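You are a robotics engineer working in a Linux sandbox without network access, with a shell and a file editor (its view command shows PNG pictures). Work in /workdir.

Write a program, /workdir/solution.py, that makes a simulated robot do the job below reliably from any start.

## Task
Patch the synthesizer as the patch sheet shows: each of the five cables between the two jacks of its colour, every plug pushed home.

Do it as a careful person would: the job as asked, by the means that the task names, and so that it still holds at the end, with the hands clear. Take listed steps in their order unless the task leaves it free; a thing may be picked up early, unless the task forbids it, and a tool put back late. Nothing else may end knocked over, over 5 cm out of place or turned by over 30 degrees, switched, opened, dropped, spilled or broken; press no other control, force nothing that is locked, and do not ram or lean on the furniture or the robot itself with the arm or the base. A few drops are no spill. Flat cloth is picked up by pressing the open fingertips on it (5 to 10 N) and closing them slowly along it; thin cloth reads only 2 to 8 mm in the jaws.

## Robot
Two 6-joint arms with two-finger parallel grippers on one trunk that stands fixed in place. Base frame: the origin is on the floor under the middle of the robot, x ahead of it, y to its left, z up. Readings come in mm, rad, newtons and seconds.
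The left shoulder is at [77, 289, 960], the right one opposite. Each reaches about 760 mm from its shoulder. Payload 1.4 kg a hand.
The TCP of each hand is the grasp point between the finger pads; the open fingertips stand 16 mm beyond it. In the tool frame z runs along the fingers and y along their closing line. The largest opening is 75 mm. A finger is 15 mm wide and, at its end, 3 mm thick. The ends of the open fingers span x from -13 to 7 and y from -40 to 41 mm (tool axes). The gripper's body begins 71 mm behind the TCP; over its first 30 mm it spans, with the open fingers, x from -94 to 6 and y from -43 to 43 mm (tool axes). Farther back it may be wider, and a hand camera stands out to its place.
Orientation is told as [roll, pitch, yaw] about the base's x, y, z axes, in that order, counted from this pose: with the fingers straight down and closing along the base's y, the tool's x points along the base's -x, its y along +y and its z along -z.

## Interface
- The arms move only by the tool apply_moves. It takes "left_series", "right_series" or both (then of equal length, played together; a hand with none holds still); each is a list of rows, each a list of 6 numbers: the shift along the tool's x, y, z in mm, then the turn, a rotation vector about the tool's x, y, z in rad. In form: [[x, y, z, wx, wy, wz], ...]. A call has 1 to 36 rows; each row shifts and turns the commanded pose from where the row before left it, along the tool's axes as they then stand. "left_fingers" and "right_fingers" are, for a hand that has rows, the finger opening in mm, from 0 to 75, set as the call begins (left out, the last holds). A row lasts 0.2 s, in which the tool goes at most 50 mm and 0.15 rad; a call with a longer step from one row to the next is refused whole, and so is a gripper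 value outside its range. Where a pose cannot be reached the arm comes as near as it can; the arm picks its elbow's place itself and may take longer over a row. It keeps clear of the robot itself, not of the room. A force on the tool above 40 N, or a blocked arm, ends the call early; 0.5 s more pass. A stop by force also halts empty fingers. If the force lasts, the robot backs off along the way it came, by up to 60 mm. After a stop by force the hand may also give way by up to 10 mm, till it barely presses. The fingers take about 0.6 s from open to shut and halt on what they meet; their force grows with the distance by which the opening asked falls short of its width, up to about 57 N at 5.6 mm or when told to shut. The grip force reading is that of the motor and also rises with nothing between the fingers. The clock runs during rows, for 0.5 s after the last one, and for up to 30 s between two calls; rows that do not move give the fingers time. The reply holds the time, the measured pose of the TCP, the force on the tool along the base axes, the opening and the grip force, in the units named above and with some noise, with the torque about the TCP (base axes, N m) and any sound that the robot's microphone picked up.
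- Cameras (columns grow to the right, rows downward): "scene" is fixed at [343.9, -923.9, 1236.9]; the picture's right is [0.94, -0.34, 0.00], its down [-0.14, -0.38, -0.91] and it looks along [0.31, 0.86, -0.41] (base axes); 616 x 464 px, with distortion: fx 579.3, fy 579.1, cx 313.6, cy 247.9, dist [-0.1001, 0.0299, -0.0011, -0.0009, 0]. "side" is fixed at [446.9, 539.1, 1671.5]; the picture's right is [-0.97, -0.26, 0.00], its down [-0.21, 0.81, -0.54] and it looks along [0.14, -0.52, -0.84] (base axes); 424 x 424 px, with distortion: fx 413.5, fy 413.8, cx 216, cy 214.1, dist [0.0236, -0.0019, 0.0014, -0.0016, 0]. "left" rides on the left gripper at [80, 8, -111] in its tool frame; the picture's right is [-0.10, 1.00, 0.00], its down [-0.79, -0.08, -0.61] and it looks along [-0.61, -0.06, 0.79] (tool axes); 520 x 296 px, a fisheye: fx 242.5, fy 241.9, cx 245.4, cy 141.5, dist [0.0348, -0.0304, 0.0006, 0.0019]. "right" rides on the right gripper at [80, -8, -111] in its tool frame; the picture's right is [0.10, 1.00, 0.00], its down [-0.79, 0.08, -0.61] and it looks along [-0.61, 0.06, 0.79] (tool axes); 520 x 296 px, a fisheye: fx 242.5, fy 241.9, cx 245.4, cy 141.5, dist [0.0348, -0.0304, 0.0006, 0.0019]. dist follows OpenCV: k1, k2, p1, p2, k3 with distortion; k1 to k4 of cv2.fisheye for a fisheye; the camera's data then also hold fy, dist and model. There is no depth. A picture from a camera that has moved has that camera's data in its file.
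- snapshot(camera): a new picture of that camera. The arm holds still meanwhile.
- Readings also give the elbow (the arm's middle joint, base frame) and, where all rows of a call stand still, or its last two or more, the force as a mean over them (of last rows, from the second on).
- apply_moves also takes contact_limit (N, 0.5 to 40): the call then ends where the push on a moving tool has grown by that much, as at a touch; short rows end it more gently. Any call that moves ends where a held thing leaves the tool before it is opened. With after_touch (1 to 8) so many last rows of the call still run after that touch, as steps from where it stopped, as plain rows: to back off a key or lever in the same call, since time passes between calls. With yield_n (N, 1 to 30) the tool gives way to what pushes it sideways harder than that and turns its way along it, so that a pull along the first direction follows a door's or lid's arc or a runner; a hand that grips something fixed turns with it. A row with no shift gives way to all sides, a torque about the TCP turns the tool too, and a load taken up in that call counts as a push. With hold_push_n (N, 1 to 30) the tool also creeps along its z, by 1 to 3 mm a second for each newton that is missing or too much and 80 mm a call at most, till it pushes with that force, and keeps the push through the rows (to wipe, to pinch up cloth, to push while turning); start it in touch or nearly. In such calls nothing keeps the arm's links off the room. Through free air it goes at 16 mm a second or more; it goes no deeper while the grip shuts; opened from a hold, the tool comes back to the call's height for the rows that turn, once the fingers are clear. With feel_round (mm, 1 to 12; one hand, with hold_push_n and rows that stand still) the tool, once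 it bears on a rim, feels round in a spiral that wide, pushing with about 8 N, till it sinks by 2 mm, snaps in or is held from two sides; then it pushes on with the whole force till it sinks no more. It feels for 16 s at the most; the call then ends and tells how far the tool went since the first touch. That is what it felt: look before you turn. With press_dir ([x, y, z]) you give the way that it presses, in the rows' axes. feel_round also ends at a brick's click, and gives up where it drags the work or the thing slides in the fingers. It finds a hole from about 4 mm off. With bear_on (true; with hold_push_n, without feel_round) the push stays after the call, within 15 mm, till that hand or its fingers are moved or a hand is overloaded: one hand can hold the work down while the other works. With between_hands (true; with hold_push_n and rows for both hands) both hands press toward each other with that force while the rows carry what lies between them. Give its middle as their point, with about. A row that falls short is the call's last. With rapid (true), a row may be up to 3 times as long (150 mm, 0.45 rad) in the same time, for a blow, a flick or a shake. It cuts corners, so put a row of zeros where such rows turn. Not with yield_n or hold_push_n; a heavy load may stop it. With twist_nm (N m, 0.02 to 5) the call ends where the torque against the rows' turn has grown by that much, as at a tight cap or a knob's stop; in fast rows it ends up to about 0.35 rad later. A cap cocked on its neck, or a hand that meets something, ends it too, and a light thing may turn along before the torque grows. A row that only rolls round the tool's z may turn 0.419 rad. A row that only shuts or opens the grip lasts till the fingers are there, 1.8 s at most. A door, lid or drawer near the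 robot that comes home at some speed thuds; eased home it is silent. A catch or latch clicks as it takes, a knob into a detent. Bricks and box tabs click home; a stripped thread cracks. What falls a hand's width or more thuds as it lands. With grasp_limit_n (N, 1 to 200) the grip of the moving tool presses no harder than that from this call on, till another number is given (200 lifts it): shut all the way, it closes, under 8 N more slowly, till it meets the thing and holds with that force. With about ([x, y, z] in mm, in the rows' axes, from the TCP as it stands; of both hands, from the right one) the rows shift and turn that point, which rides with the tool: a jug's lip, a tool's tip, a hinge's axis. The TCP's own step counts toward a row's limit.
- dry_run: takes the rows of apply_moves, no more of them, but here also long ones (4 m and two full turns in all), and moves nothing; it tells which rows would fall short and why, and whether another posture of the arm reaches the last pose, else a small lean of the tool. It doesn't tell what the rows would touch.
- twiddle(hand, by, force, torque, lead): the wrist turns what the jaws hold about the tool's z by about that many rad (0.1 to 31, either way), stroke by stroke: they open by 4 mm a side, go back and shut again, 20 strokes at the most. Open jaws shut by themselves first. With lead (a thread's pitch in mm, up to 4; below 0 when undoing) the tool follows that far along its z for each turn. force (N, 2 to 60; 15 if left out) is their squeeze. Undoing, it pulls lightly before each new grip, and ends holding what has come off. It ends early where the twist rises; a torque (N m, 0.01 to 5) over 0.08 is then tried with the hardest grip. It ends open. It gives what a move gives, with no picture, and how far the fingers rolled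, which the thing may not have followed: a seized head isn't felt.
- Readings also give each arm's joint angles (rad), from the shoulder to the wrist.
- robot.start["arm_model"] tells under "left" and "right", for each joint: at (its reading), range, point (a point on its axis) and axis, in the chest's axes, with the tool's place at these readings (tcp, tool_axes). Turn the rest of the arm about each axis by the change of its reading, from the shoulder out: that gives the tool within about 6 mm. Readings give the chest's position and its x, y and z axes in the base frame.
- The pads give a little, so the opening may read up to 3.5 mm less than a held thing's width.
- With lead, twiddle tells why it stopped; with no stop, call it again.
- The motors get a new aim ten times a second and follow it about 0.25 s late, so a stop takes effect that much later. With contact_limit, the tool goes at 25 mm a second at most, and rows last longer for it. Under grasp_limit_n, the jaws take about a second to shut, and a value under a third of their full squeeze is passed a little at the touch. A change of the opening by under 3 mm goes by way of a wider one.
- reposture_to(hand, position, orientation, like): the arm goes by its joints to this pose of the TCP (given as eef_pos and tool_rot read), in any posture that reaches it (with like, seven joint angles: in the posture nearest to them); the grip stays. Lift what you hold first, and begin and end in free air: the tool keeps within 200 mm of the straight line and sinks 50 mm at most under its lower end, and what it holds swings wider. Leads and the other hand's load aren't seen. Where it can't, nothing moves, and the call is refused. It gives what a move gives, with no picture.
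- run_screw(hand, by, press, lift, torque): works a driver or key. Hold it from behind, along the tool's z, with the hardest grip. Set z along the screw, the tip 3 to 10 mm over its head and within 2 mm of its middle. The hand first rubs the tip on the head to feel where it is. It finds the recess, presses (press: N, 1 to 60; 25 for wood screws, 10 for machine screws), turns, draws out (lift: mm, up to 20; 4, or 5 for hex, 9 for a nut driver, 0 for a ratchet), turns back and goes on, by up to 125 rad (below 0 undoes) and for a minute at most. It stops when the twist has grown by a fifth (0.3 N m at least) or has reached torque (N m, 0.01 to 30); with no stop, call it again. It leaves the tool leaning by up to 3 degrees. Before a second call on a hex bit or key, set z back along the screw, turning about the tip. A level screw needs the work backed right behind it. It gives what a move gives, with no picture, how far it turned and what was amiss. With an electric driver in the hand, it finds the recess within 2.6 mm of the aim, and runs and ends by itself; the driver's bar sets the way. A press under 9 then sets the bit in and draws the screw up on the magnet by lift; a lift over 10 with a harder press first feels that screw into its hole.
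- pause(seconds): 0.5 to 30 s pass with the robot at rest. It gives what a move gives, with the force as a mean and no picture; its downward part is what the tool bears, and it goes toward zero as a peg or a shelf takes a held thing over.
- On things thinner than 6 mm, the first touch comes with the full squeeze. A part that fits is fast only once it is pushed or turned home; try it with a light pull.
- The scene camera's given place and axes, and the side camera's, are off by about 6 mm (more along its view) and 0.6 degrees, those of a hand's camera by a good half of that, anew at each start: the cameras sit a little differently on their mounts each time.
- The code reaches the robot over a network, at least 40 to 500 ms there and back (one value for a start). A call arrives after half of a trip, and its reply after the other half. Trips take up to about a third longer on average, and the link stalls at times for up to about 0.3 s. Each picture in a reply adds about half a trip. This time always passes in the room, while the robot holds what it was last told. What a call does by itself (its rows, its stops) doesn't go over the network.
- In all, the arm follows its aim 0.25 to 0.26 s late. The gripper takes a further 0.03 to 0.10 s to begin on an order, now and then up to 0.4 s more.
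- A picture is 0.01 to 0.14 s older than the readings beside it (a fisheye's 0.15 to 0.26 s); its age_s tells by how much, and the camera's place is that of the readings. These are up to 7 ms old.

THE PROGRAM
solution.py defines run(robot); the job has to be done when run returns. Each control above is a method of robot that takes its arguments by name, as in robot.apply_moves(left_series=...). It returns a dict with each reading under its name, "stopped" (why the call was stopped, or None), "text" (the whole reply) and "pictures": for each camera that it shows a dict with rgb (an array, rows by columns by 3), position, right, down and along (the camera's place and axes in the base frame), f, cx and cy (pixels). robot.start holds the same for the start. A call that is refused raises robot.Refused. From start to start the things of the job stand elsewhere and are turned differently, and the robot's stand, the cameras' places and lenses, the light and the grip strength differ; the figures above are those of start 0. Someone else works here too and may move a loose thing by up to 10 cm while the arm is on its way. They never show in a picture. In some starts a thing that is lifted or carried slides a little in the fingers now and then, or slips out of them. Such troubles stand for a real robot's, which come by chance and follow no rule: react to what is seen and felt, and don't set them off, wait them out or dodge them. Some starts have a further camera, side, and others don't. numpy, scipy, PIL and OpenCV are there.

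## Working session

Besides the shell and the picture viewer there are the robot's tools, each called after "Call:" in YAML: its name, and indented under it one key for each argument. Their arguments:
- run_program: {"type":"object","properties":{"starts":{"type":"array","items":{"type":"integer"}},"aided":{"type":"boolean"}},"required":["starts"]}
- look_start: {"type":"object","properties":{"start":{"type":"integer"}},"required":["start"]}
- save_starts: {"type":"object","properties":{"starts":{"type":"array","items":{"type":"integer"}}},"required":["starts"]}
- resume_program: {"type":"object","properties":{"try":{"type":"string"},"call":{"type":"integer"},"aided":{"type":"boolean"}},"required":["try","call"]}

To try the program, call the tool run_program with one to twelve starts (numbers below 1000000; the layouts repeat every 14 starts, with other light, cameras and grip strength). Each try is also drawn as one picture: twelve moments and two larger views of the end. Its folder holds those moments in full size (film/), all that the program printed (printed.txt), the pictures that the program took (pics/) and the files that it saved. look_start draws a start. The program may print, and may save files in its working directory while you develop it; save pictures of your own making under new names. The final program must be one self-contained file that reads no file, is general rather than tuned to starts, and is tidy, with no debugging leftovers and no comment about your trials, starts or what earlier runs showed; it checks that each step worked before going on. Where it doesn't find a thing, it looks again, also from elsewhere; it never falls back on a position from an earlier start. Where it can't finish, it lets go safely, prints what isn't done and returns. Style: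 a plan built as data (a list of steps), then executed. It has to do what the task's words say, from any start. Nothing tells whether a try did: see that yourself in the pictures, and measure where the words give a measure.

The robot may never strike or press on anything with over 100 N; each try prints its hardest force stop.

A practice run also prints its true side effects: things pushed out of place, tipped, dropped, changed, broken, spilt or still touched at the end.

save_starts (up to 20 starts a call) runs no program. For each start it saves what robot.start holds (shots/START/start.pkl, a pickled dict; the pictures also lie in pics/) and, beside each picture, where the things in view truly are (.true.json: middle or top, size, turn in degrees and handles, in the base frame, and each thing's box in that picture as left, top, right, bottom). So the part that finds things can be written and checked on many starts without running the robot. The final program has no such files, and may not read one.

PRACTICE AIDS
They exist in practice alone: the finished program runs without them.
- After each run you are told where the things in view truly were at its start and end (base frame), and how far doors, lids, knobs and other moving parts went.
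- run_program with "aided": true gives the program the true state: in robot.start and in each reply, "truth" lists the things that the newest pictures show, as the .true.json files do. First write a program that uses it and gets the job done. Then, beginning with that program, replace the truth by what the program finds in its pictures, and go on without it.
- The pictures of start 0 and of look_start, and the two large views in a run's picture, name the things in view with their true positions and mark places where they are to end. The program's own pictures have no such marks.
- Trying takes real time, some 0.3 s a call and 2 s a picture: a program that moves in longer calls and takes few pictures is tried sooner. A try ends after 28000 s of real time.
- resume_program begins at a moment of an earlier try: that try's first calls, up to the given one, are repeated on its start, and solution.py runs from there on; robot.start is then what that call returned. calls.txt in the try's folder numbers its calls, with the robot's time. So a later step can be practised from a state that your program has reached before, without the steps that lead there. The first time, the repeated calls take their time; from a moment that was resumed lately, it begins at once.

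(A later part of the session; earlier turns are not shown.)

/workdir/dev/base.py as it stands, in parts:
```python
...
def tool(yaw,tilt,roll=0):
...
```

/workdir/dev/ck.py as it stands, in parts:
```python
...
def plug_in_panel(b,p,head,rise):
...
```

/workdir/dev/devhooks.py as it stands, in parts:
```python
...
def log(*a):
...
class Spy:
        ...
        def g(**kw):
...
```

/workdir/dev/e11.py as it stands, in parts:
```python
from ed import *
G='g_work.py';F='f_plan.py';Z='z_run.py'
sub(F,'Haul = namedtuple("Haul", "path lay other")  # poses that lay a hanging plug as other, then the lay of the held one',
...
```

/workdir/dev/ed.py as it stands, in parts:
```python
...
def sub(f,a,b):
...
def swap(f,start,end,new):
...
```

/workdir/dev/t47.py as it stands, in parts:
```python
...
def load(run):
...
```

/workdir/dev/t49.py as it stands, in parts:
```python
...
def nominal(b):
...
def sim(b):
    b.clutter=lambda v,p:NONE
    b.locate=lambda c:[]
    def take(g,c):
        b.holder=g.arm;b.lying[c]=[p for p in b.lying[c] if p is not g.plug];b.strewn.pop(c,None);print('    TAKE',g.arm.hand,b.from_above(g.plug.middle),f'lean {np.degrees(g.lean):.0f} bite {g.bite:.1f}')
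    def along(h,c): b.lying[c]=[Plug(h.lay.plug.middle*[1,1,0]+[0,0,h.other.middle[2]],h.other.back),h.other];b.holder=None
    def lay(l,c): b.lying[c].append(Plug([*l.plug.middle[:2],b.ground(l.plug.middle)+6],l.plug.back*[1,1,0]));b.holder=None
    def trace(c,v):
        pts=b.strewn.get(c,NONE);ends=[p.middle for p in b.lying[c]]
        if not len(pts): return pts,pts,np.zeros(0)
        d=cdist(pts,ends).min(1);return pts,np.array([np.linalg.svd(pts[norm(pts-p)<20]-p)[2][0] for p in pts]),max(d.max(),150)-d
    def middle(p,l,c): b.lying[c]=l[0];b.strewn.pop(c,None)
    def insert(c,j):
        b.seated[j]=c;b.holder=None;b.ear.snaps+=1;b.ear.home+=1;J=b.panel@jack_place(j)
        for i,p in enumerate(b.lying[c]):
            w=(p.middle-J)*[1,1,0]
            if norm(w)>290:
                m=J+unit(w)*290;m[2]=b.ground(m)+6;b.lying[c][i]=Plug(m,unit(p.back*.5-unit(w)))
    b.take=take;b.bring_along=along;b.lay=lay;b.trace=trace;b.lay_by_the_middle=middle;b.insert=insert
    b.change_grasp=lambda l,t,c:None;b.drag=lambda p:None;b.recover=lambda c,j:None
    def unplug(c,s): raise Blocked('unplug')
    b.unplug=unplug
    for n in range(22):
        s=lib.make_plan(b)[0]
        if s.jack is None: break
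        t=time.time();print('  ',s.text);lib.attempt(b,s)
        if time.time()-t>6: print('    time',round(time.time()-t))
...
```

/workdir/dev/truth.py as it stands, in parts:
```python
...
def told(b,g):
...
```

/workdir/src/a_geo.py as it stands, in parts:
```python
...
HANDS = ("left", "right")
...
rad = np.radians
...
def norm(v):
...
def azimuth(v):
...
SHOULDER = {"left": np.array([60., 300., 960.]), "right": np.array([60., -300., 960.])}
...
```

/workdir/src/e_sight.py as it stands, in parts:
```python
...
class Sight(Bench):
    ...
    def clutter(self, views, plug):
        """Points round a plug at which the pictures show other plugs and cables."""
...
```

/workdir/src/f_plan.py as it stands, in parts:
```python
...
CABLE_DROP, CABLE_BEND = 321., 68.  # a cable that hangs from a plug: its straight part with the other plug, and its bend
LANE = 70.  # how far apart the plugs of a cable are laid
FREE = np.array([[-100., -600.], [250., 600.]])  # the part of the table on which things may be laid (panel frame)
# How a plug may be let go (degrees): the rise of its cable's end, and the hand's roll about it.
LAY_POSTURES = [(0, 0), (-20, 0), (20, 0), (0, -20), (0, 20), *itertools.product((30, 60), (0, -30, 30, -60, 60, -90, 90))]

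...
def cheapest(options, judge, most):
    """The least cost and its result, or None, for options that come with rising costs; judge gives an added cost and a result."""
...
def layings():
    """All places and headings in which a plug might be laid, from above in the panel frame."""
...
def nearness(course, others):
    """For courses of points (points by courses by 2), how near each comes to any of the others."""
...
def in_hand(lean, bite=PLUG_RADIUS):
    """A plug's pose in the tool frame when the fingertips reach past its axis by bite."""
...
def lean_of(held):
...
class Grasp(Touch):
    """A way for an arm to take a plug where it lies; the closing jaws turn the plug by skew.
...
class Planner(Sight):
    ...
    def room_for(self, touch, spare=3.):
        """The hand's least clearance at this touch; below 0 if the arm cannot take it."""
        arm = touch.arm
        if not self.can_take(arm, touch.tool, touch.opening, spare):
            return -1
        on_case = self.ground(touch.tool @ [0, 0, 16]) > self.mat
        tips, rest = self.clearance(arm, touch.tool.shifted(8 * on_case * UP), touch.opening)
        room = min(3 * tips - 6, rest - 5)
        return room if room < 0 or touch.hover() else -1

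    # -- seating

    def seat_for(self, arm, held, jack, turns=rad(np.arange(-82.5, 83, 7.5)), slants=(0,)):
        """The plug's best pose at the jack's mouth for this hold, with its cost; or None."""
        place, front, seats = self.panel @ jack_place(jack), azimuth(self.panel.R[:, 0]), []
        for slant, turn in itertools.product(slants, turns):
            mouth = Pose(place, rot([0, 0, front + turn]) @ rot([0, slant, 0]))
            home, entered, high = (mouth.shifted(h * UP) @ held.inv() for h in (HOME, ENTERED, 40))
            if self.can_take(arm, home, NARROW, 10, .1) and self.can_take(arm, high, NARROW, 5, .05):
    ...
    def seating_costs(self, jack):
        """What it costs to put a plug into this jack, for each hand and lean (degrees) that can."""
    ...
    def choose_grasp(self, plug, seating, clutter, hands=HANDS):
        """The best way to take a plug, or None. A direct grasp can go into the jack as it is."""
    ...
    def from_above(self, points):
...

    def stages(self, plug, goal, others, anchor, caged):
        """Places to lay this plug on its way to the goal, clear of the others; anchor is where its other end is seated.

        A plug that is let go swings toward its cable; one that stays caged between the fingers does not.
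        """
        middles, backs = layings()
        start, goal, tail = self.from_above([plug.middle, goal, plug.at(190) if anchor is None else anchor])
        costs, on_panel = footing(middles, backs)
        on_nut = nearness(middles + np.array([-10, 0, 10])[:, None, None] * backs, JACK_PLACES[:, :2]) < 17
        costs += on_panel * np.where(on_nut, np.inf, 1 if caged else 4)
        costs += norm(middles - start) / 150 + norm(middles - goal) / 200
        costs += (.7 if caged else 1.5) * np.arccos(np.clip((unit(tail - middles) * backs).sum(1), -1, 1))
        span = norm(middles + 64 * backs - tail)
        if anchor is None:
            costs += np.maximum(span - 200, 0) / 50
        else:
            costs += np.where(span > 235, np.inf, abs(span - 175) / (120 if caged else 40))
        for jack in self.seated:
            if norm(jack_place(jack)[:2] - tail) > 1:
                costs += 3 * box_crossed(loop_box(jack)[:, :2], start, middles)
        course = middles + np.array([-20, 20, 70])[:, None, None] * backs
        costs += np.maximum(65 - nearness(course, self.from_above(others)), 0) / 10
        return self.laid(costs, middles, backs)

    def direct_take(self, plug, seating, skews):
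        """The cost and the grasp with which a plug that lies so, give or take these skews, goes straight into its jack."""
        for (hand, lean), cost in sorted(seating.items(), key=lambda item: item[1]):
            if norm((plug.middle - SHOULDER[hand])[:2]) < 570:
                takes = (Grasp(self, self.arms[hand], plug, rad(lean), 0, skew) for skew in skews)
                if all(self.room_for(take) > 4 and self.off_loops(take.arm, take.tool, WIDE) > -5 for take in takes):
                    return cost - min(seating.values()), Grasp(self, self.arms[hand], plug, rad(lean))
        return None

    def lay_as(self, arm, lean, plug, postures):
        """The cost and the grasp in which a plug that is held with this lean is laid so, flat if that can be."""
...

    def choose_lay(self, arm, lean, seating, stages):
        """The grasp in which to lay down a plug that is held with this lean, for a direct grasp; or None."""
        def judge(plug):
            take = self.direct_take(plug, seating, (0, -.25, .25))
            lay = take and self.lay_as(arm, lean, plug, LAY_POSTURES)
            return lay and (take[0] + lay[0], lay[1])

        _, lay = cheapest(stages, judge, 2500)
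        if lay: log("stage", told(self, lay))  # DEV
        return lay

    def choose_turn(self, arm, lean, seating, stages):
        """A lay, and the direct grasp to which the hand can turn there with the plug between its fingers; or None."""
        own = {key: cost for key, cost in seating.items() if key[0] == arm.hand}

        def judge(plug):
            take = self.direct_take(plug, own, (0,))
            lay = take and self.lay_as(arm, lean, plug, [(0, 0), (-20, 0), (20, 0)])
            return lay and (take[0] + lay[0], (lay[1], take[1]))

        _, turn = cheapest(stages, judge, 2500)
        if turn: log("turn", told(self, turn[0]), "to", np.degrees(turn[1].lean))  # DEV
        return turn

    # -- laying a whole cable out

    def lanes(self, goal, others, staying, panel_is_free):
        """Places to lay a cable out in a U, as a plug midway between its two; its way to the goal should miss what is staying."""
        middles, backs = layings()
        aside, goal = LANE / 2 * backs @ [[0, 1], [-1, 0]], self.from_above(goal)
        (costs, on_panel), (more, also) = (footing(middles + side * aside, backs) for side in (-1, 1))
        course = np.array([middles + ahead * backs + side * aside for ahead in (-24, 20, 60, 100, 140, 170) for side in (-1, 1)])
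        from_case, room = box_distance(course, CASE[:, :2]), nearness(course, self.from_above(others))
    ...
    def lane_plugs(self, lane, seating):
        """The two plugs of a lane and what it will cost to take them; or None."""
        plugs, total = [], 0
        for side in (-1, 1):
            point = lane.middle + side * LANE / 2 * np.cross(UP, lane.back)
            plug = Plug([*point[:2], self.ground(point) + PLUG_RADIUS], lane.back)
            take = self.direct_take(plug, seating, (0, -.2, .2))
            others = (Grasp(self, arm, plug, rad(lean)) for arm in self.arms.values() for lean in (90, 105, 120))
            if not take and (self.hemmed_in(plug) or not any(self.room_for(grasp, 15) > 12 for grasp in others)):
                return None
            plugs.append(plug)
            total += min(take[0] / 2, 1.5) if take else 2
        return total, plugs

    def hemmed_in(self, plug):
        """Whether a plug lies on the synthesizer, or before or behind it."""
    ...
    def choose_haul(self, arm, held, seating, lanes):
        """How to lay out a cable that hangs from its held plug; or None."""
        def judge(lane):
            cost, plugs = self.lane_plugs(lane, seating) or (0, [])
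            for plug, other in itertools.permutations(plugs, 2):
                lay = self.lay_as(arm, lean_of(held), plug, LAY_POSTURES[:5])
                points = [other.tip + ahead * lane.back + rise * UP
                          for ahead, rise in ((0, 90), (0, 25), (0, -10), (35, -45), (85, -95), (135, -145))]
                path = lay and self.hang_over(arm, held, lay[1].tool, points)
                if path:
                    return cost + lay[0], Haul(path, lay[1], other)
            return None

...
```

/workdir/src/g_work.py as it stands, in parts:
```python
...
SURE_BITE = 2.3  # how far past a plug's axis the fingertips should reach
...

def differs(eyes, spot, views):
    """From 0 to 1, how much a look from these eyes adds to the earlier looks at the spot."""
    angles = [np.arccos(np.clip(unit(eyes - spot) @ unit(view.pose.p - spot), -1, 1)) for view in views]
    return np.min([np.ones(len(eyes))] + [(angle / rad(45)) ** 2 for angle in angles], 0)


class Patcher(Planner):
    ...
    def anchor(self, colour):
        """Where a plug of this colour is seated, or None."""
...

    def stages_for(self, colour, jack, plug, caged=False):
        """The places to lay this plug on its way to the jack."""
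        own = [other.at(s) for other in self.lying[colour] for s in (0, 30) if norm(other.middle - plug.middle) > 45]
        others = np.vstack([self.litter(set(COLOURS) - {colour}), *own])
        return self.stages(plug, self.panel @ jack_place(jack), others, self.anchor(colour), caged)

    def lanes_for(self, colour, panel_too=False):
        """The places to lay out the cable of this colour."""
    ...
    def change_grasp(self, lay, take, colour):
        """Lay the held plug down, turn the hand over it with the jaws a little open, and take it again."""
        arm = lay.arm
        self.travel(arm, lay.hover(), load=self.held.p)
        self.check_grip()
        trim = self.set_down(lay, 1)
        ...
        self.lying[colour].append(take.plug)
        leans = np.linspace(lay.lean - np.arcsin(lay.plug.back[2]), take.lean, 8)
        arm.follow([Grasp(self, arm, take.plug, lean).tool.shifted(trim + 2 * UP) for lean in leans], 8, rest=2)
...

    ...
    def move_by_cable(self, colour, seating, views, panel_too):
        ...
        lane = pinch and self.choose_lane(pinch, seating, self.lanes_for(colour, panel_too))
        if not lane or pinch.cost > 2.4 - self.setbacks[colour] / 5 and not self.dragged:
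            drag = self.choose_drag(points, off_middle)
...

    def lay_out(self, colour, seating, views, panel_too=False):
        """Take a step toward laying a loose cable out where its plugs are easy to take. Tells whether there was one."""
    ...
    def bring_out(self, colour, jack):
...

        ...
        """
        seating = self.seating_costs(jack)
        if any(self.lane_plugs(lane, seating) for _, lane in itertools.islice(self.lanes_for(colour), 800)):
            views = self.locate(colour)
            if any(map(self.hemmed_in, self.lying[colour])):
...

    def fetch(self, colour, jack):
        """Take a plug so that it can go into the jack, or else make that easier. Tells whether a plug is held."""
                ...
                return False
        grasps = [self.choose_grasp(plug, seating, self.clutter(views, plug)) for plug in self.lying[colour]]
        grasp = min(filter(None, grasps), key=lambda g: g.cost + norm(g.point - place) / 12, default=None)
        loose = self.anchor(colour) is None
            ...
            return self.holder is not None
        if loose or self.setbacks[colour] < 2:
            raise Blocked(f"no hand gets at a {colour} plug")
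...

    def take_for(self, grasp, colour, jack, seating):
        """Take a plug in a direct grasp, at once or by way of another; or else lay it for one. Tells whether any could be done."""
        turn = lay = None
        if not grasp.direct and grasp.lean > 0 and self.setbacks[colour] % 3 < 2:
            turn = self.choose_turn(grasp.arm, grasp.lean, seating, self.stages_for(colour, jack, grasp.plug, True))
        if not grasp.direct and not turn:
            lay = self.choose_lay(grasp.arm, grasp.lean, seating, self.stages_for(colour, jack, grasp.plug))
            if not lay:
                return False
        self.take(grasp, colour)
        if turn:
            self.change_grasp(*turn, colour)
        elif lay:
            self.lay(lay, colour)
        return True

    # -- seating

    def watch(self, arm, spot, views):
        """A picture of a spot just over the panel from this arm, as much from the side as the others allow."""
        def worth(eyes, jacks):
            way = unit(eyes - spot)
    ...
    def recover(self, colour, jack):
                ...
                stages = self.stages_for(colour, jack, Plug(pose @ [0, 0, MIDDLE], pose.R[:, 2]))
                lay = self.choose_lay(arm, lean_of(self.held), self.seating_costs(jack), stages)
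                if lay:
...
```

```bash
cd /workdir; cat > dev/e12.py <<'EOF'
from ed import *
G='g_work.py';F='f_plan.py';Z='z_run.py'
sub(F,'costs += on_panel * np.where(on_nut, np.inf, 1 if caged else 4)','costs += np.where(on_panel & on_nut, np.inf, on_panel * (1 if caged else 4))')
sub(F,'if not take and (self.hemmed_in(plug) or not any(self.room_for(grasp, 15) > 12 for grasp in others)):','if not take and not any(self.room_for(grasp, 15) > 12 for grasp in others):')
sub(G,'''        if any(self.lane_plugs(lane, seating) for _, lane in itertools.islice(self.lanes_for(colour), 800)):
''','''        if any(self.choose_haul(arm, in_hand(rad(100)), seating, self.lanes_for(colour)) for arm in self.arms.values()):
''')
EOF
cd dev; python e12.py; sed -i 's/for n in range(22)/for n in range(16)/' t49.py; (python t49.py 22 24 > /tmp/a.txt 2>&1 &  python t49.py 26 > /tmp/b.txt 2>&1; wait); cat /tmp/a.txt /tmp/b.txt | grep -v '^ *grasp' | cut -c1-170 | uniq
```

```text
== layout 8
   the purple cable out from behind the synthesizer
   a green plug into OUT jack 5
    TAKE left [ -53. -218.] lean 70 bite 6.0
   a blue plug into IN jack 5
    TAKE right [ -53. -313.] lean 65 bite 6.0
   a blue plug into OUT jack 4
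    TAKE left [ -53. -357.] lean 65 bite 6.0
   a green plug into IN jack 4
    TAKE left [ -53. -262.] lean 70 bite 6.0
   a purple plug into IN jack 6
      haul left at [  37.  -277.   -45.5] heading -0 rise 0 roll 0 lean 140 room 17 other [  37. -347.] cost 5.1
      haul right at [  39.5 -366.3  -45.5] heading -30 rise 0 roll 0 lean 110 room 46 other [  74.5 -305.7] cost 5.1
      haul left at [  32.3 -311.3  -41. ] heading 45 rise -20 roll 0 lean -100 room 52 other [  81.7 -360.7] cost 6.0
      haul right at [  39.5 -366.3  -45.5] heading -30 rise 0 roll 0 lean 110 room 46 other [  74.5 -305.7] cost 5.1
    TAKE right [165. -78.] lean 110 bite 6.0
    time 15
   a purple plug into IN jack 6
    TAKE right [  74.5 -305.7] lean 60 bite 6.0
   a purple plug into OUT jack 3
    TAKE right [  39.5 -366.3] lean 65 bite 6.0
   a yellow plug into OUT jack 1
      haul left at [  57.  -277.   -45.5] heading -0 rise 0 roll 0 lean 130 room 36 other [  57. -347.] cost 7.6
      haul left at [  37.  -277.   -45.5] heading -0 rise 0 roll 0 lean 110 room 46 other [  37. -347.] cost 7.6
    TAKE left [-53. 262.] lean 110 bite 6.0
    time 22
   a yellow plug into OUT jack 1
    TAKE right [  37. -277.] lean 75 bite 6.0
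   a yellow plug into IN jack 1
    TAKE left [  22.9 -169.1] lean 75 bite 6.0
   a red plug into OUT jack 2
      haul left at [  57.  -277.   -45.5] heading -0 rise 0 roll 0 lean 130 room 36 other [  57. -347.] cost 6.2
      haul left at [  37.  -277.   -45.5] heading -0 rise 0 roll 0 lean 140 room 17 other [  37. -347.] cost 6.2
    TAKE left [-53. 313.] lean 130 bite 6.0
    time 14
   a red plug into IN jack 3
    TAKE right [  57. -277.] lean 65 bite 6.0
   a red plug into OUT jack 2
      turn left at [ -3. 216. -41.] heading 150 rise -20 roll 0 lean 100 room 13 to 59.99999999999999
    TAKE left [  31.6 -255.4] lean 100 bite 6.0
    time 10
== layout 10
   the purple cable out from behind the synthesizer
      haul left at [ 34.5 449.7 -51.5] heading 30 rise 0 roll 0 lean 100 room 45 other [ -0.5 510.3] cost 20.1
      haul right at [  -0.5 -510.3  -51.5] heading -30 rise 0 roll 0 lean 130 room 36 other [  34.5 -449.7] cost 9.2
      pinch left at [188.  103.9 -51.5] tilt 48 yaw -41 cost 2.4 room 17
      lane [array([-72.1, 470.2]), array([-53.9, 537.8])] heading -15 yaw 78
    time 13
   the purple cable out from behind the synthesizer
      haul left at [ 34.5 449.7 -51.5] heading 30 rise 0 roll 0 lean 100 room 45 other [ -0.5 510.3] cost 20.1
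   a green plug into OUT jack 5
    TAKE right [ -53. -218.] lean 75 bite 4.5
   a blue plug into IN jack 5
    TAKE right [ -53. -313.] lean 75 bite 6.0
   a blue plug into OUT jack 4
    TAKE right [ -53. -357.] lean 75 bite 6.0
   a green plug into IN jack 4
    TAKE right [ -53. -262.] lean 75 bite 6.0
   a purple plug into OUT jack 3
    TAKE left [-72.1 470.2] lean 75 bite 6.0
   a purple plug into IN jack 6
    TAKE left [-30.3 312.4] lean 75 bite 6.0
   a yellow plug into OUT jack 1
    TAKE left [-53. 218.] lean 75 bite 6.0
   a yellow plug into IN jack 1
    TAKE left [-53. 262.] lean 75 bite 6.0
   a red plug into OUT jack 2
    TAKE left [-53. 313.] lean 75 bite 6.0
   a red plug into IN jack 3
    TAKE left [-53. 357.] lean 75 bite 6.0
== layout 12
   the purple cable out from behind the synthesizer
   a green plug into OUT jack 5
      turn right at [-23.  -72.   10.5] heading -105 rise -20 roll 0 lean 130 room 26 to 65.0
    TAKE right [ -53. -218.] lean 130 bite 6.0
   a blue plug into IN jack 5
      drag right from [ 107.7 -324.   -51.5] to [  79.3 -245.   -51.5] tilt 55 roll -32 upright 0.3
    time 10
   a blue plug into IN jack 5
      drag right from [ 107.7 -324.   -51.5] to [  79.3 -245.   -51.5] tilt 55 roll -32 upright 0.3
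    time 10
   a blue plug into IN jack 5
      drag right from [ 107.7 -324.   -51.5] to [  79.3 -245.   -51.5] tilt 55 roll -32 upright 0.3
    time 10
   a blue plug into IN jack 5
      drag right from [ 107.7 -324.   -51.5] to [  79.3 -245.   -51.5] tilt 55 roll -32 upright 0.3
    time 9
   a blue plug into IN jack 5
      drag right from [ 107.7 -324.   -51.5] to [  79.3 -245.   -51.5] tilt 55 roll -32 upright 0.3
    time 10
   a blue plug into IN jack 5
      drag right from [ 107.7 -324.   -51.5] to [  79.3 -245.   -51.5] tilt 55 roll -32 upright 0.3
    time 9
   a blue plug into IN jack 5
      drag right from [ 107.7 -324.   -51.5] to [  79.3 -245.   -51.5] tilt 55 roll -32 upright 0.3
    time 9
   a blue plug into IN jack 5
      drag right from [ 107.7 -324.   -51.5] to [  79.3 -245.   -51.5] tilt 55 roll -32 upright 0.3
    time 9
   a blue plug into IN jack 5
      drag right from [ 107.7 -324.   -51.5] to [  79.3 -245.   -51.5] tilt 55 roll -32 upright 0.3
    time 9
   a blue plug into IN jack 5
      drag right from [ 107.7 -324.   -51.5] to [  79.3 -245.   -51.5] tilt 55 roll -32 upright 0.3
    time 9
   a blue plug into IN jack 5
      drag right from [ 107.7 -324.   -51.5] to [  79.3 -245.   -51.5] tilt 55 roll -32 upright 0.3
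    time 9
   a blue plug into IN jack 5
      drag right from [ 107.7 -324.   -51.5] to [  79.3 -245.   -51.5] tilt 55 roll -32 upright 0.3
    time 9
   a blue plug into IN jack 5
      drag right from [ 107.7 -324.   -51.5] to [  79.3 -245.   -51.5] tilt 55 roll -32 upright 0.3
    time 10
   a blue plug into IN jack 5
      drag right from [ 107.7 -324.   -51.5] to [  79.3 -245.   -51.5] tilt 55 roll -32 upright 0.3
    time 10
```

```bash
cd /workdir; cat dev/brief.py | head -30; grep -E "=====|TROUBLE|^ *(grasp|pinch|drag|lane|stage)|LYING (blue|green)" runs/017_start26/log.txt | cut -c1-210 | head -60
```

```text
import sys,glob,re
run=glob.glob('/workdir/runs/'+sys.argv[1])[0];steps=sys.argv[2:]
on=not steps;t=0
for l in open(run+'/log.txt'):
    m=re.match(r'  (left|right) t=([\d.]+)',l)
    if m: t=m.group(2);continue
    m=re.match(r'\[pic (\d+)',l)
    if m: pic=m.group(1);continue
    if l.startswith('CHECKPOINT'): on=not steps or l.split()[2] in steps
    if 'fall short' in l or 'heard: snap' in l and not steps: continue
    if not on or l.startswith(('look','    ','   terms','push','mouth','sheet','errors','rms','search')): continue
    if not steps and not l.startswith(('===','TROUBLE','   TEXT','stage','pinch','lane','drag','regrip','DRIFT','cpu','Trace')): continue
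    l=re.sub(r' +',' ',l).replace('np.','').replace("'",'').replace('[ ','[')
    l=l.replace('========= a ','== ').replace(' plug into ',' ').replace(' jack ','')
    print(f'{float(t):.0f}s p{pic}',l.rstrip()[:230])
LYING green ['[ -49.7 -261.7  -45.7] head -0 rise -2 ev 1.7', '[ -49.6 -217.7  -45.5] head 0 rise -2 ev 1.7'] TRUE ['[ -51.2 -217.8  -45.5] head 0 rise 0', '[ -51.9 -262.3  -45.5] head 0 rise 0']
LYING blue ['[ -50.  -356.3  -45.6] head 3 rise 2 ev 1.3', '[ -49.2 -312.7  -45.5] head 1 rise -1 ev 0.8'] TRUE ['[ -51.9 -313.2  -45.5] head 0 rise 0', '[ -51.9 -357.1  -45.5] head 0 rise 0']
========= a yellow plug into OUT jack 1
grasp left lean 65 roll -5 skew 12 bite 6.0 direct True cost 3.1 room 14.1 open 30.0 deeper 0.2 clutter 0/151
grasp left lean 65 roll 0 skew 0 bite 6.0 direct True cost 2.3 room 11.7 open 28.0 deeper 0.6 clutter 0/317
========= a yellow plug into IN jack 1
grasp right lean 70 roll 0 skew 24 bite 6.0 direct True cost 3.4 room 23.1 open 32.0 deeper 0.0 clutter 0/171
========= a red plug into OUT jack 2
grasp left lean 65 roll 0 skew 0 bite 6.0 direct True cost 2.6 room 12.9 open 28.0 deeper 0.3 clutter 0/27
========= a purple plug into IN jack 6
grasp right lean 70 roll -15 skew 12 bite 3.9 direct True cost 6.8 room 3.9 open 30.0 deeper 0.0 clutter 7/389
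grasp left lean -40 roll 0 skew 0 bite 6.0 direct False cost 10.4 room 7.0 open 28.0 deeper 0.2 clutter 0/341
========= a purple plug into OUT jack 3
TROUBLE no loose purple plug is in sight
========= a purple plug into OUT jack 3
TROUBLE no hand gets at the purple plug
========= a green plug into OUT jack 5
LYING green ['[ -49.4 -217.8  -45.6] head 0 rise -2 ev 1.6', '[ -49.6 -261.7  -45.6] head 0 rise -1 ev 1.5'] TRUE ['[ -51.2 -217.8  -45.5] head 0 rise 0', '[ -51.9 -262.3  -45.5] head 0 rise 0']
grasp right lean 140 roll 0 skew 0 bite 6.0 direct False cost 10.1 room 16.4 open 28.0 deeper 0.7 clutter 0/214
grasp right lean 110 roll 0 skew 0 bite 6.0 direct False cost 9.5 room 44.0 open 28.0 deeper 0.2 clutter 0/236
stage cost 9.4 at [  5.  240.  -45.5] heading 0 rise 0 roll 0
========= a green plug into OUT jack 5
LYING green ['[  6.2 238.5 -44.2] head -22 rise 4 ev 1.6'] TRUE ['[  4.5 238.9 -45.4] head -25 rise 3', '[ 14.3 -14.2  13.4] head 20 rise 28']
grasp right lean 80 roll -5 skew 0 bite 6.0 direct True cost 3.3 room 5.3 open 28.0 deeper 1.1 clutter 0/38
TROUBLE the plug sits too badly in the hand to reach its jack
stage cost 9.8 at [-55.  260.  -45.5] heading 0 rise 0 roll 0
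========= a green plug into OUT jack 5
LYING green [] TRUE ['[-64.8 252.7 -42.9] head -101 rise 17', '[  2.2 -14.8  14.5] head 57 rise 31']
LYING green ['[-61.7 252.8 -43. ] head -19 rise 17 ev 2.6'] TRUE ['[-64.8 252.7 -42.9] head -101 rise 17', '[  2.2 -14.8  14.5] head 57 rise 31']
grasp right lean 65 roll -20 skew 0 bite 6.0 direct True cost 1.8 room 17.8 open 28.0 deeper 3.6 clutter 0/6
========= a purple plug into OUT jack 3
TROUBLE the purple cable cannot be laid out anew
========= a blue plug into IN jack 5
LYING blue ['[ -48.5 -312.7  -45.2] head 1 rise -1 ev 1.4', '[ -48.8 -356.2  -44.8] head -0 rise -2 ev 1.3'] TRUE ['[ -51.9 -313.2  -45.5] head 0 rise 0', '[ -51.9 -357.1  -45.5] head 0 rise 0']
grasp right lean 130 roll 0 skew 0 bite 6.0 direct False cost 9.9 room 37.0 open 28.0 deeper 0.5 clutter 0/253
grasp right lean 140 roll -5 skew 0 bite 6.0 direct False cost 10.1 room 28.6 open 28.0 deeper 0.0 clutter 0/238
stage cost 13.5 at [ 65.  260.  -45.5] heading 0 rise 0 roll 0
========= a blue plug into OUT jack 4
LYING blue ['[ 66.1 255.1 -45.5] head -27 rise -0 ev 2.3'] TRUE ['[ 64.6 256.5 -45.5] head -27 rise 0', '[30.3  1.3  9.9] head 43 rise 13']
grasp left lean 65 roll 0 skew 0 bite 6.0 direct True cost 2.3 room 19.9 open 28.0 deeper 0.0 clutter 0/19
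TROUBLE the plug has slipped
========= a blue plug into IN jack 5
LYING blue [] TRUE ['[  4.6 -35.5  21.2] head -60 rise 60', '[ 17.  -42.9   6.5] head -106 rise 0']
LYING blue ['[  5.2 -36.1  24.1] head -67 rise 57 ev 1.9'] TRUE ['[  4.6 -35.5  21.2] head -60 rise 60', '[ 17.  -42.9   6.5] head -106 rise 0']
grasp right lean 55 roll -15 skew 0 bite 6.0 direct True cost 4.6 room 20.1 open 28.0 deeper 2.0 clutter 14/903
========= a blue plug into OUT jack 4
TROUBLE the plug does not stand in its jack
========= a blue plug into OUT jack 4
LYING blue ['[ 17.  -44.    6.7] head -81 rise 2 ev 1.7'] TRUE ['[-46.1 -72.1  12.5] head 23 rise 89', '[ 13.5 -39.5   6.5] head -163 rise 0']
grasp right lean 75 roll 5 skew -36 bite 6.0 direct True cost 5.5 room 5.5 open 34.0 deeper 0.2 clutter 2/486
TROUBLE the pin does not find the jack
stage cost 7.5 at [ -35.  -240.   -45.5] heading -150 rise 0 roll 0
```

```bash
cd /workdir/dev; cat > t50.py <<'EOF'
from t49 import *
lib.log=lambda *a:None
def scan(st,seated,colour,jack,hand,y,lean):
    b=load(f'017_start{st}');nominal(b);b.seated=seated
    if st==22:
        for c in ('green','blue','purple'): b.lying[c]=[];b.strewn.pop(c,None)
    arm=b.arms[hand];plug=plug_in_panel(b,[-53,y,-45.5],0,0);seating=b.seating_costs(jack)
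    own={k:v for k,v in seating.items() if k[0]==hand};print(st,colour,jack,{k[1]:round(v,1) for k,v in own.items()})
    t=time.time();n=0;takes=0;inr=0
    for i,(c,p) in enumerate(b.stages_for(colour,jack,plug,True)):
        if i>14000: break
        inr+=norm((p.middle-SHOULDER[hand])[:2])<570
        take=b.direct_take(p,own,(0,))
        if not take: continue
        takes+=1
        lay=b.lay_as(arm,rad(lean),p,[(0,0),(-20,0),(20,0)])
        if lay or takes<4:
            n+=bool(lay);print('  ',i,inr,round(c,1),b.from_above(p.middle),round(np.degrees(azimuth(p.back@b.panel.R))),'lean',round(np.degrees(take[1].lean)),round(take[0],1),'LAY' if lay else 'nolay',lay and round(lay[0],1),round(time.time()-t))
        if n>7: break
if sys.argv[1]=='a':
    S={('OUT',4):'green',('IN',3):'green',('OUT',3):'blue',('IN',4):'blue',('OUT',2):'purple',('IN',5):'purple'}
    scan(22,S,'yellow',('OUT',0),'left',218,110)
    scan(22,{**S,('OUT',0):'yellow'},'yellow',('IN',0),'left',262,110)
    scan(22,{**S,('OUT',0):'yellow',('IN',0):'yellow'},'red',('OUT',1),'left',313,130)
else:
    scan(26,{('OUT',4):'green'},'blue',('IN',4),'right',-313,130)
    scan(26,{('OUT',4):'green',('IN',4):'blue'},'blue',('OUT',3),'right',-313,130)
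    scan(26,{('OUT',4):'green',('IN',4):'blue',('OUT',3):'blue'},'green',('IN',3),'right',-262,130)
EOF
(python t50.py a > /tmp/a.txt 2>&1 &  python t50.py b > /tmp/b.txt 2>&1; wait); cat /tmp/a.txt /tmp/b.txt | cut -c1-170
```

```text
22 yellow ('OUT', 0) {45: np.float64(1.7), 50: np.float64(1.6), 55: np.float64(1.4), 60: np.float64(1.3), 65: np.float64(1.5), 70: np.float64(1.7), 75: np.float64(1.9), 8
   65 64 2.6 [-23.  72.] 75 lean 80 3.6 nolay None 0
   71 70 2.6 [-23. 120.] 105 lean 75 0.6 nolay None 0
   85 81 2.8 [-23.  96.] 105 lean 70 0.4 nolay None 0
   91 87 2.8 [-23. 144.] 120 lean 70 0.4 LAY 0.7 0
   97 92 2.9 [-43. 144.] 120 lean 60 0.0 LAY 0.7 0
   105 100 3.0 [ -3. 144.] 135 lean 60 0.0 LAY 0.7 0
   111 105 3.0 [-23. 144.] 135 lean 60 0.0 LAY 0.7 0
   113 107 3.0 [ 17. 144.] 135 lean 60 0.0 LAY 0.7 0
   122 115 3.1 [-43. 144.] 135 lean 60 0.0 LAY 0.7 0
   126 119 3.1 [ -3. 144.] 150 lean 60 0.0 LAY 0.7 0
   132 123 3.2 [-23. 144.] 150 lean 60 0.0 LAY 0.7 0
22 yellow ('IN', 0) {45: np.float64(1.7), 50: np.float64(1.6), 55: np.float64(1.5), 60: np.float64(1.3), 65: np.float64(1.6), 70: np.float64(1.8), 75: np.float64(2.0), 80
   140 110 4.2 [-43.  96.] 135 lean 60 0.0 nolay None 0
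   149 116 4.3 [-43. 240.] 165 lean 60 0.0 LAY 0.7 0
   160 122 4.3 [-43. 144.] 120 lean 60 0.0 nolay None 1
   279 180 4.6 [-63. 240.] 165 lean 60 0.0 LAY 0.7 1
   926 267 5.5 [-63. 240.] 150 lean 60 0.0 LAY 0.7 1
   1396 304 6.4 [-63. 264.] 165 lean 60 0.0 LAY 0.7 1
22 red ('OUT', 1) {45: np.float64(1.7), 50: np.float64(1.5), 55: np.float64(1.4), 60: np.float64(1.3), 65: np.float64(1.5), 70: np.float64(1.7), 75: np.float64(1.8), 80: 
   5446 142 10.0 [-23. 240.] 165 lean 60 0.0 nolay None 1
   5584 158 10.3 [-23. 240.] 150 lean 60 0.0 nolay None 1
   5600 163 10.3 [-63. 288.] 165 lean 60 0.0 nolay None 1
   8355 1003 26.9 [ -23. -240.] 0 lean 75 0.6 LAY 0.7 4
   8470 1070 27.5 [ -23. -240.] -15 lean 75 0.6 LAY 0.7 5
   8500 1088 27.7 [ -43. -240.] -15 lean 75 0.6 LAY 0.7 5
   8528 1101 27.8 [ -23. -264.] -15 lean 80 3.5 LAY 0.0 5
   8582 1134 28.1 [ -63. -240.] -15 lean 70 0.4 LAY 0.7 5
   8586 1137 28.1 [ -23. -240.] -30 lean 75 0.6 LAY 0.7 5
   8622 1163 28.3 [ -43. -240.] -30 lean 75 0.6 LAY 0.7 5
   8637 1173 28.3 [ -23. -264.] -30 lean 80 3.5 LAY 0.0 5
26 blue ('IN', 4) {45: np.float64(1.7), 50: np.float64(1.5), 55: np.float64(1.4), 60: np.float64(1.3), 65: np.float64(1.5), 70: np.float64(1.7), 75: np.float64(1.9), 80: 
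   858 27 4.8 [-43. -96.] -135 lean 60 0.0 nolay None 0
   1364 40 5.3 [-43. -96.] -150 lean 60 0.0 nolay None 0
   1781 58 5.7 [-43. -48.] -135 lean 60 0.0 nolay None 0
   3089 170 7.2 [-23.   0.] 15 lean 80 3.6 LAY 0.7 1
   3101 172 7.2 [-23.  72.] -75 lean 80 3.6 LAY 0.7 1
   3123 176 7.3 [-43.  -0.] 15 lean 75 0.6 LAY 0.7 1
   3395 201 7.6 [-23.  48.] -120 lean 60 0.0 LAY 0.7 1
   3431 206 7.6 [-23.  72.] -45 lean 80 3.6 LAY 0.7 1
   3504 209 7.7 [-23.  48.] -15 lean 80 3.6 LAY 0.7 1
   3505 210 7.7 [-23.   0.] 30 lean 75 0.6 LAY 0.7 1
   3529 214 7.8 [-43.  -0.] 30 lean 70 0.4 LAY 0.7 1
26 blue ('OUT', 3) {45: np.float64(1.6), 50: np.float64(1.5), 55: np.float64(1.3), 60: np.float64(1.2), 65: np.float64(1.4), 70: np.float64(1.6), 75: np.float64(1.7), 80:
   87 86 5.0 [-23.  96.] -105 lean 75 0.6 LAY 0.7 0
   90 89 5.0 [-23.  96.] -90 lean 75 0.6 LAY 0.7 0
   91 90 5.0 [-23.  48.] -135 lean 80 4.8 nolay None 0
   104 102 5.1 [-23. 120.] -90 lean 70 0.4 LAY 0.7 1
   107 104 5.1 [-23. 120.] -105 lean 70 0.4 LAY 0.7 1
   119 116 5.1 [-23.  96.] -75 lean 75 0.6 LAY 0.7 1
   127 124 5.2 [-23.  48.] -15 lean 80 4.8 LAY 0.7 1
   128 125 5.2 [-23.  72.] -45 lean 80 4.8 LAY 0.7 1
   134 130 5.2 [-43.  48.] -15 lean 75 0.6 LAY 0.7 1
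26 green ('IN', 3) {45: np.float64(1.6), 50: np.float64(1.5), 55: np.float64(1.3), 60: np.float64(1.2), 65: np.float64(1.4), 70: np.float64(1.6), 75: np.float64(1.8), 80:
   116 81 4.4 [  17. -144.] -150 lean 60 0.0 nolay None 0
   121 83 4.5 [  -3. -144.] -150 lean 60 0.0 nolay None 0
   130 86 4.5 [ -23. -144.] -150 lean 60 0.0 nolay None 0
   925 353 7.8 [-23. 120.] -75 lean 80 3.8 LAY 0.7 1
   933 358 7.8 [-43.  48.] 15 lean 75 0.6 LAY 0.7 1
   958 371 7.8 [-43.  48.] 30 lean 70 0.4 LAY 0.7 1
   974 382 7.9 [-23.  48.] 15 lean 80 3.8 LAY 0.7 1
   986 391 7.9 [-43.  96.] -15 lean 75 0.6 LAY 0.7 2
   988 392 7.9 [-43.  48.] 45 lean 65 0.2 LAY 0.7 2
   1001 397 8.0 [-23.  48.] 30 lean 75 0.6 LAY 0.7 2
   1004 399 8.0 [-43.  96.] 0 lean 75 0.6 LAY 0.7 2
```

```bash
cd /workdir; cat > dev/e13.py <<'EOF'
from ed import *
G='g_work.py';F='f_plan.py';Z='z_run.py'
sub(F,"LANE = 70.  # how far","DIRECT_REACH = 570.  # from a shoulder, seen from above: no direct grasp is possible beyond\nLANE = 70.  # how far")
swap(F,'    def stages(self','        middles, backs = layings()','''    def stages(self, plug, goal, others, anchor, cage):
        """Places to lay this plug on its way to the goal, clear of the others; anchor is where its other end is seated.

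        A plug that is let go swings toward its cable; one that stays between the fingers of the arm cage does not.
        """
''')
sub(F,'''        on_nut = nearness(''','''        shoulders = self.from_above([SHOULDER[hand] for hand in ([cage.hand] if cage else HANDS)])
        costs[cdist(middles, shoulders).min(1) > DIRECT_REACH] = np.inf
        on_nut = nearness(''')
sub(F,'on_panel * (1 if caged else 4))','on_panel * (1 if cage else 4))')
sub(F,'costs += (.7 if caged else 1.5)','costs += (.7 if cage else 1.5)')
sub(F,'(120 if caged else 40))','(120 if cage else 40))')
sub(F,'[:2]) < 570:','[:2]) < DIRECT_REACH:')
swap(F,'    def choose_lay(self','    # -- laying a whole cable out','''    def choose_lay(self, arm, lean, seating, stages):
        """The cost and the grasp (or None) in which to lay down a plug that is held with this lean, for a direct grasp."""
        def judge(plug):
            take = self.direct_take(plug, seating, (0,))
            lay = take and self.lay_as(arm, lean, plug, LAY_POSTURES)
            if not lay:
                return None
            tolerant = self.direct_take(plug, seating, (0, -.25, .25))
            return lay[0] + (tolerant[0] if tolerant else take[0] + 3), lay[1]

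        cost, lay = cheapest(stages, judge, 1500)
        if lay: log("stage", told(self, lay), f"cost {cost:.1f}")  # DEV
        return cost, lay

    def choose_turn(self, arm, lean, seating, stages):
        """The cost of a lay, and with it (or None) the direct grasp to which the hand can turn there round the plug."""
        own = {key: cost for key, cost in seating.items() if key[0] == arm.hand}

        def judge(plug):
            take = self.direct_take(plug, own, (0,))
            lay = take and self.lay_as(arm, lean, plug, [(0, 0), (-20, 0), (20, 0), (30, 0)])
            return lay and (take[0] + lay[0], (lay[1], take[1]))

        cost, turn = cheapest(stages, judge, 1500)
        if turn: log("turn", told(self, turn[0]), f"to {np.degrees(turn[1].lean):.0f} cost {cost:.1f}")  # DEV
        return cost, turn

''')
sub(G,'def stages_for(self, colour, jack, plug, caged=False):','def stages_for(self, colour, jack, plug, cage=None):')
sub(G,'self.anchor(colour), caged)','self.anchor(colour), cage)')
swap(G,'    def take_for(','    # -- seating','''    def take_for(self, grasp, colour, jack, seating):
        """Take a plug in a direct grasp, at once or by way of another; or else lay it for one. Tells whether any could be done."""
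        arm, lean = grasp.arm, grasp.lean
        if grasp.direct:
            self.take(grasp, colour)
            return True
        turn_cost, turn = lay_cost, lay = np.inf, None
        if lean > 0:
            turn_cost, turn = self.choose_turn(arm, lean, seating, self.stages_for(colour, jack, grasp.plug, arm))
            turn_cost += 10 * (self.setbacks[colour] % 3 == 2)
        if turn_cost > 9:
            lay_cost, lay = self.choose_lay(arm, lean, seating, self.stages_for(colour, jack, grasp.plug))
        if turn or lay:
            self.take(grasp, colour)
            if turn_cost < lay_cost + 3:
                self.change_grasp(*turn, colour)
            else:
                self.lay(lay, colour)
        return bool(turn or lay)

''')
sub(G,'lay = self.choose_lay(arm, lean_of(self.held), self.seating_costs(jack), stages)','_, lay = self.choose_lay(arm, lean_of(self.held), self.seating_costs(jack), stages)')
sub(G,'key=lambda g: g.cost + norm(g.point - place) / 12, default=None)','key=lambda g: g.cost + norm(g.point - place) / 12 + 5 * (g.bite < SURE_BITE), default=None)')
EOF
cd dev; python e13.py; (python t49.py 22 > /tmp/a.txt 2>&1 &  python t49.py 26 > /tmp/b.txt 2>&1; wait); cat /tmp/a.txt /tmp/b.txt | grep -v '^ *grasp' | cut -c1-170 | uniq | sed -n '19,100p'
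```

```text
    TAKE right [  74.5 -305.7] lean 60 bite 6.0
   a purple plug into OUT jack 3
    TAKE right [  39.5 -366.3] lean 65 bite 6.0
   a yellow plug into OUT jack 1
      turn left at [ -23. -240.  -41.] heading 0 rise -20 roll 0 lean 130 room 26 to 75 cost 22.9
      stage left at [ 157.  -168.   -45.5] heading 75 rise 0 roll -20 lean 130 room 23 cost 23.7
    TAKE left [-53. 218.] lean 130 bite 6.0
    time 8
   a yellow plug into IN jack 1
      turn left at [-43. 240. -41.] heading 165 rise -20 roll 0 lean 110 room 29 to 60 cost 5.0
    TAKE left [-53. 262.] lean 110 bite 6.0
   a red plug into OUT jack 2
      turn left at [ -23. -240.  -41.] heading 0 rise -20 roll 0 lean 130 room 26 to 75 cost 28.2
      stage left at [ 157.  -168.   -45.5] heading 75 rise 0 roll -20 lean 130 room 23 cost 31.4
    TAKE left [-53. 313.] lean 130 bite 6.0
    time 11
   a red plug into IN jack 3
a red plug into IN jack 3: no hand gets at a red plug
    time 11
   a red plug into IN jack 3
a red plug into IN jack 3: no hand gets at a red plug
    time 11
   a red plug into IN jack 3
a red plug into IN jack 3: unplug
    time 11
   a red plug into IN jack 3
a red plug into IN jack 3: unplug
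    time 11
   a red plug into IN jack 3
a red plug into IN jack 3: unplug
    time 11
== layout 12
   the purple cable out from behind the synthesizer
   a green plug into OUT jack 5
      turn right at [-23.  -72.   10.5] heading -105 rise -20 roll 0 lean 130 room 26 to 65 cost 3.7
    TAKE right [ -53. -218.] lean 130 bite 6.0
   a blue plug into IN jack 5
      turn right at [-43.   -0.   10.5] heading 15 rise -20 roll 0 lean 130 room 26 to 75 cost 8.6
    TAKE right [ -53. -313.] lean 130 bite 6.0
   a blue plug into OUT jack 4
      turn right at [-23.  120.   10.5] heading -90 rise -20 roll 0 lean 140 room 26 to 70 cost 6.5
    TAKE right [ -53. -357.] lean 140 bite 5.2
   a green plug into IN jack 4
      turn right at [-43.   48.   10.5] heading 45 rise -20 roll 0 lean 120 room 26 to 65 cost 8.8
    TAKE right [ -53. -262.] lean 120 bite 6.0
   a purple plug into IN jack 6
      pinch left at [163.4  99.1 -51.5] tilt 12 yaw -85 cost 1.8 room 16
      drag left from [179.7  93.  -51.5] to [161.6 235.9 -51.5] tilt 15 roll 0 upright 0.3
    time 17
   a purple plug into IN jack 6
      pinch left at [163.4  99.1 -51.5] tilt 12 yaw -85 cost 1.8 room 16
      drag left from [179.7  93.  -51.5] to [161.6 235.9 -51.5] tilt 15 roll 0 upright 0.3
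    time 18
   a purple plug into IN jack 6
      pinch left at [163.4  99.1 -51.5] tilt 12 yaw -85 cost 1.8 room 16
      drag left from [179.7  93.  -51.5] to [161.6 235.9 -51.5] tilt 15 roll 0 upright 0.3
    time 17
   a purple plug into IN jack 6
      pinch left at [163.4  99.1 -51.5] tilt 12 yaw -85 cost 1.8 room 16
      drag left from [179.7  93.  -51.5] to [161.6 235.9 -51.5] tilt 15 roll 0 upright 0.3
    time 18
   a purple plug into IN jack 6
      pinch left at [163.4  99.1 -51.5] tilt 12 yaw -85 cost 1.8 room 16
      drag left from [179.7  93.  -51.5] to [161.6 235.9 -51.5] tilt 15 roll 0 upright 0.3
    time 18
   a purple plug into IN jack 6
      pinch left at [163.4  99.1 -51.5] tilt 12 yaw -85 cost 1.8 room 16
      drag left from [179.7  93.  -51.5] to [161.6 235.9 -51.5] tilt 15 roll 0 upright 0.3
    time 18
   a purple plug into IN jack 6
      pinch left at [163.4  99.1 -51.5] tilt 12 yaw -85 cost 1.8 room 16
      drag left from [179.7  93.  -51.5] to [161.6 235.9 -51.5] tilt 15 roll 0 upright 0.3
    time 18
   a purple plug into IN jack 6
      pinch left at [163.4  99.1 -51.5] tilt 12 yaw -85 cost 1.8 room 16
      drag left from [179.7  93.  -51.5] to [161.6 235.9 -51.5] tilt 15 roll 0 upright 0.3
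    time 18
   a purple plug into IN jack 6
      pinch left at [163.4  99.1 -51.5] tilt 12 yaw -85 cost 1.8 room 16
      drag left from [179.7  93.  -51.5] to [161.6 235.9 -51.5] tilt 15 roll 0 upright 0.3
    time 19
   a purple plug into IN jack 6
```

```bash
cd /workdir; cat > dev/e14.py <<'EOF'
from ed import *
G='g_work.py';F='f_plan.py';Z='z_run.py'
sub(F,'[(0, 0), (-20, 0), (20, 0), (30, 0)]','[(0, 0), (-20, 0), (20, 0), (-35, 0)]')
sub(F,'LAY_POSTURES = [(0, 0), (-20, 0), (20, 0), (0, -20), (0, 20), *','LAY_POSTURES = [(0, 0), (-20, 0), (20, 0), (0, -20), (0, 20), (-35, 0), *')
sub(F,'plug, LAY_POSTURES[:5])','plug, LAY_POSTURES)')
sub(G,'lay.lean - np.arcsin(lay.plug.back[2])','lay.lean + np.arcsin(lay.plug.back[2])')
sub(G,'if not lane or pinch.cost > 2.4','if not pinch or pinch.cost > 2.4')
swap(G,'        grasps = [self.choose_grasp(plug, seating, self.clutter','        if loose or self.setbacks','''        grasps = filter(None, [self.choose_grasp(plug, seating, self.clutter(views, plug)) for plug in self.lying[colour]])
        way = min((self.way_from(grasp, colour, jack, seating) for grasp in grasps), default=Way(np.inf),
                  key=lambda way: way.cost + norm(way.grasp.point - place) / 15)
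        loose = self.anchor(colour) is None
        awkward = way.cost > 28 or way.grasp.bite < SURE_BITE or any(map(self.lies_behind, self.lying[colour]))
        if loose and awkward and (self.moves[colour] < 3 or way.cost == np.inf) and self.lay_out(colour, seating, views):
            return False
        if way.cost < np.inf:
            self.take(way.grasp, colour)
            if way.turn:
                self.change_grasp(*way.turn, colour)
            elif way.lay:
                self.lay(way.lay, colour)
            return not way.lay
''')
swap(G,'    def take_for(','    # -- seating','')
sub(G,'''    def fetch(self''','''    def way_from(self, grasp, colour, jack, seating):
        """The best way from this grasp to a direct one: by turning the hand round the plug, or by laying it down."""
        cost = grasp.cost + 5 * (grasp.bite < SURE_BITE)
        if grasp.direct:
            return Way(cost, grasp)
        way = Way(np.inf, grasp)
        if grasp.lean > 0:
            more, turn = self.choose_turn(grasp.arm, grasp.lean, seating, self.stages_for(colour, jack, grasp.plug, grasp.arm))
            way = Way(cost + more + 10 * (self.setbacks[colour] % 3 == 2), grasp, turn=turn)
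        if way.cost > cost + 9:
            more, lay = self.choose_lay(grasp.arm, grasp.lean, seating, self.stages_for(colour, jack, grasp.plug))
            way = min(way, Way(cost + more + 3, grasp, lay=lay), key=lambda way: way.cost)
        return way

    def fetch(self''')
sub(G,'''

def differs(''','''
Way = namedtuple("Way", "cost grasp turn lay", defaults=[None] * 3)


def differs(''')
EOF
cd dev; python e14.py; cat > t51.py <<'EOF'
from t49 import *
b=load('017_start14');arm=b.arms['right'];p=plug_in_panel(b,[-53,-300,-45.5],0,0)
c,lay=b.lay_as(arm,rad(100),p,[(-20,0)]);print(lay.tool.R[:,2],Grasp(b,arm,p,rad(80)).tool.R[:,2],lay.height)
for r in (-35,20): print(b.lay_as(arm,rad(100),p,[(r,0)])[1].height)
EOF
python t51.py; (python t49.py 22 > /tmp/a.txt 2>&1 &  python t49.py 26 > /tmp/b.txt 2>&1; wait); (sed -n '20,100p' <(grep -v '^ *grasp' /tmp/a.txt); grep -v '^ *grasp' /tmp/b.txt | head -48) | cut -c1-170 | uniq
```

```text
[-0.2 -0.  -1. ] [-0.2 -0.  -1. ] 3.6601977607643903
   a purple plug into IN jack 6
    TAKE right [  74.5 -305.7] lean 60 bite 6.0
   a purple plug into OUT jack 3
    TAKE right [  39.5 -366.3] lean 65 bite 6.0
   a yellow plug into OUT jack 1
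      turn left at [ -3.  144.   15.6] heading 135 rise -35 roll 0 lean 130 room 45 to 60 cost 4.2
      turn left at [-43.  144.   10.5] heading 120 rise -20 roll 0 lean 110 room 26 to 60 cost 3.7
    TAKE left [-53. 218.] lean 130 bite 6.0
   a yellow plug into IN jack 1
      turn left at [-43. 240. -41.] heading 165 rise -20 roll 0 lean 110 room 29 to 60 cost 5.0
    TAKE left [-53. 262.] lean 110 bite 6.0
   a red plug into OUT jack 2
      turn left at [-63.  240.  -35.9] heading 150 rise -35 roll 0 lean 130 room 30 to 60 cost 7.0
      turn left at [ -23.  -240.   -35.9] heading 0 rise -35 roll 0 lean 140 room 30 to 75 cost 29.9
    TAKE left [-53. 313.] lean 130 bite 6.0
    time 13
   a red plug into IN jack 3
a red plug into IN jack 3: no hand gets at a red plug
    time 12
   a red plug into IN jack 3
a red plug into IN jack 3: no hand gets at a red plug
    time 12
   a red plug into IN jack 3
a red plug into IN jack 3: unplug
    time 13
   a red plug into IN jack 3
a red plug into IN jack 3: unplug
    time 12
   a red plug into IN jack 3
a red plug into IN jack 3: unplug
    time 13
== layout 12
   the purple cable out from behind the synthesizer
    time 6
   a green plug into OUT jack 5
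      turn right at [-23.  -72.   10.5] heading -105 rise -20 roll 0 lean 130 room 26 to 65 cost 3.7
      turn right at [-23.  -72.   10.5] heading -105 rise -20 roll 0 lean 120 room 26 to 65 cost 3.9
    TAKE right [ -53. -218.] lean 130 bite 6.0
   a blue plug into IN jack 5
      turn right at [-43.   -0.   15.6] heading -135 rise -35 roll 0 lean 130 room 45 to 60 cost 8.2
      turn right at [-43.   -0.   10.5] heading 15 rise -20 roll 0 lean 140 room 26 to 75 cost 9.7
      stage right at [-23.   96.   10.5] heading -75 rise -20 roll 0 lean 140 room 26 cost 13.4
    TAKE right [ -53. -313.] lean 130 bite 6.0
   a blue plug into OUT jack 4
      turn right at [-23.  120.   10.5] heading -90 rise -20 roll 0 lean 140 room 26 to 70 cost 6.5
    TAKE right [ -53. -357.] lean 140 bite 5.2
   a green plug into IN jack 4
      turn right at [ -63.  -240.   -35.9] heading -165 rise -35 roll 0 lean 120 room 32 to 60 cost 6.5
    TAKE right [ -53. -262.] lean 120 bite 6.0
   a purple plug into IN jack 6
      stage left at [-43.  144.   10.6] heading -15 rise 20 roll 0 lean -40 room 29 cost 9.0
      pinch left at [163.4  99.1 -51.5] tilt 12 yaw -85 cost 1.8 room 16
    TAKE right [165. -78.] lean 60 bite 4.5
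    time 25
   a purple plug into OUT jack 3
      stage left at [17.  96.  10.6] heading -180 rise 20 roll 0 lean -40 room 29 cost 11.0
    TAKE left [209. -78.] lean -40 bite 6.0
   a purple plug into OUT jack 3
    TAKE left [17. 96.] lean 60 bite 6.0
   a yellow plug into OUT jack 1
    TAKE right [-53. 218.] lean 70 bite 6.0
   a yellow plug into IN jack 1
    TAKE left [-53. 262.] lean 65 bite 6.0
   a red plug into OUT jack 2
    TAKE right [-53. 313.] lean 75 bite 6.0
   a red plug into IN jack 3
    TAKE left [-53. 357.] lean 60 bite 6.0Traceback (most recent call last):
  File "/workdir/dev/t51.py", line 4, in <module>
    for r in (-35,20): print(b.lay_as(arm,rad(100),p,[(r,0)])[1].height)
                             ~~~~~~~~~~~~~~~~~~~~~~~~~~~~~~~~^^^
TypeError: 'NoneType' object is not subscriptable
```

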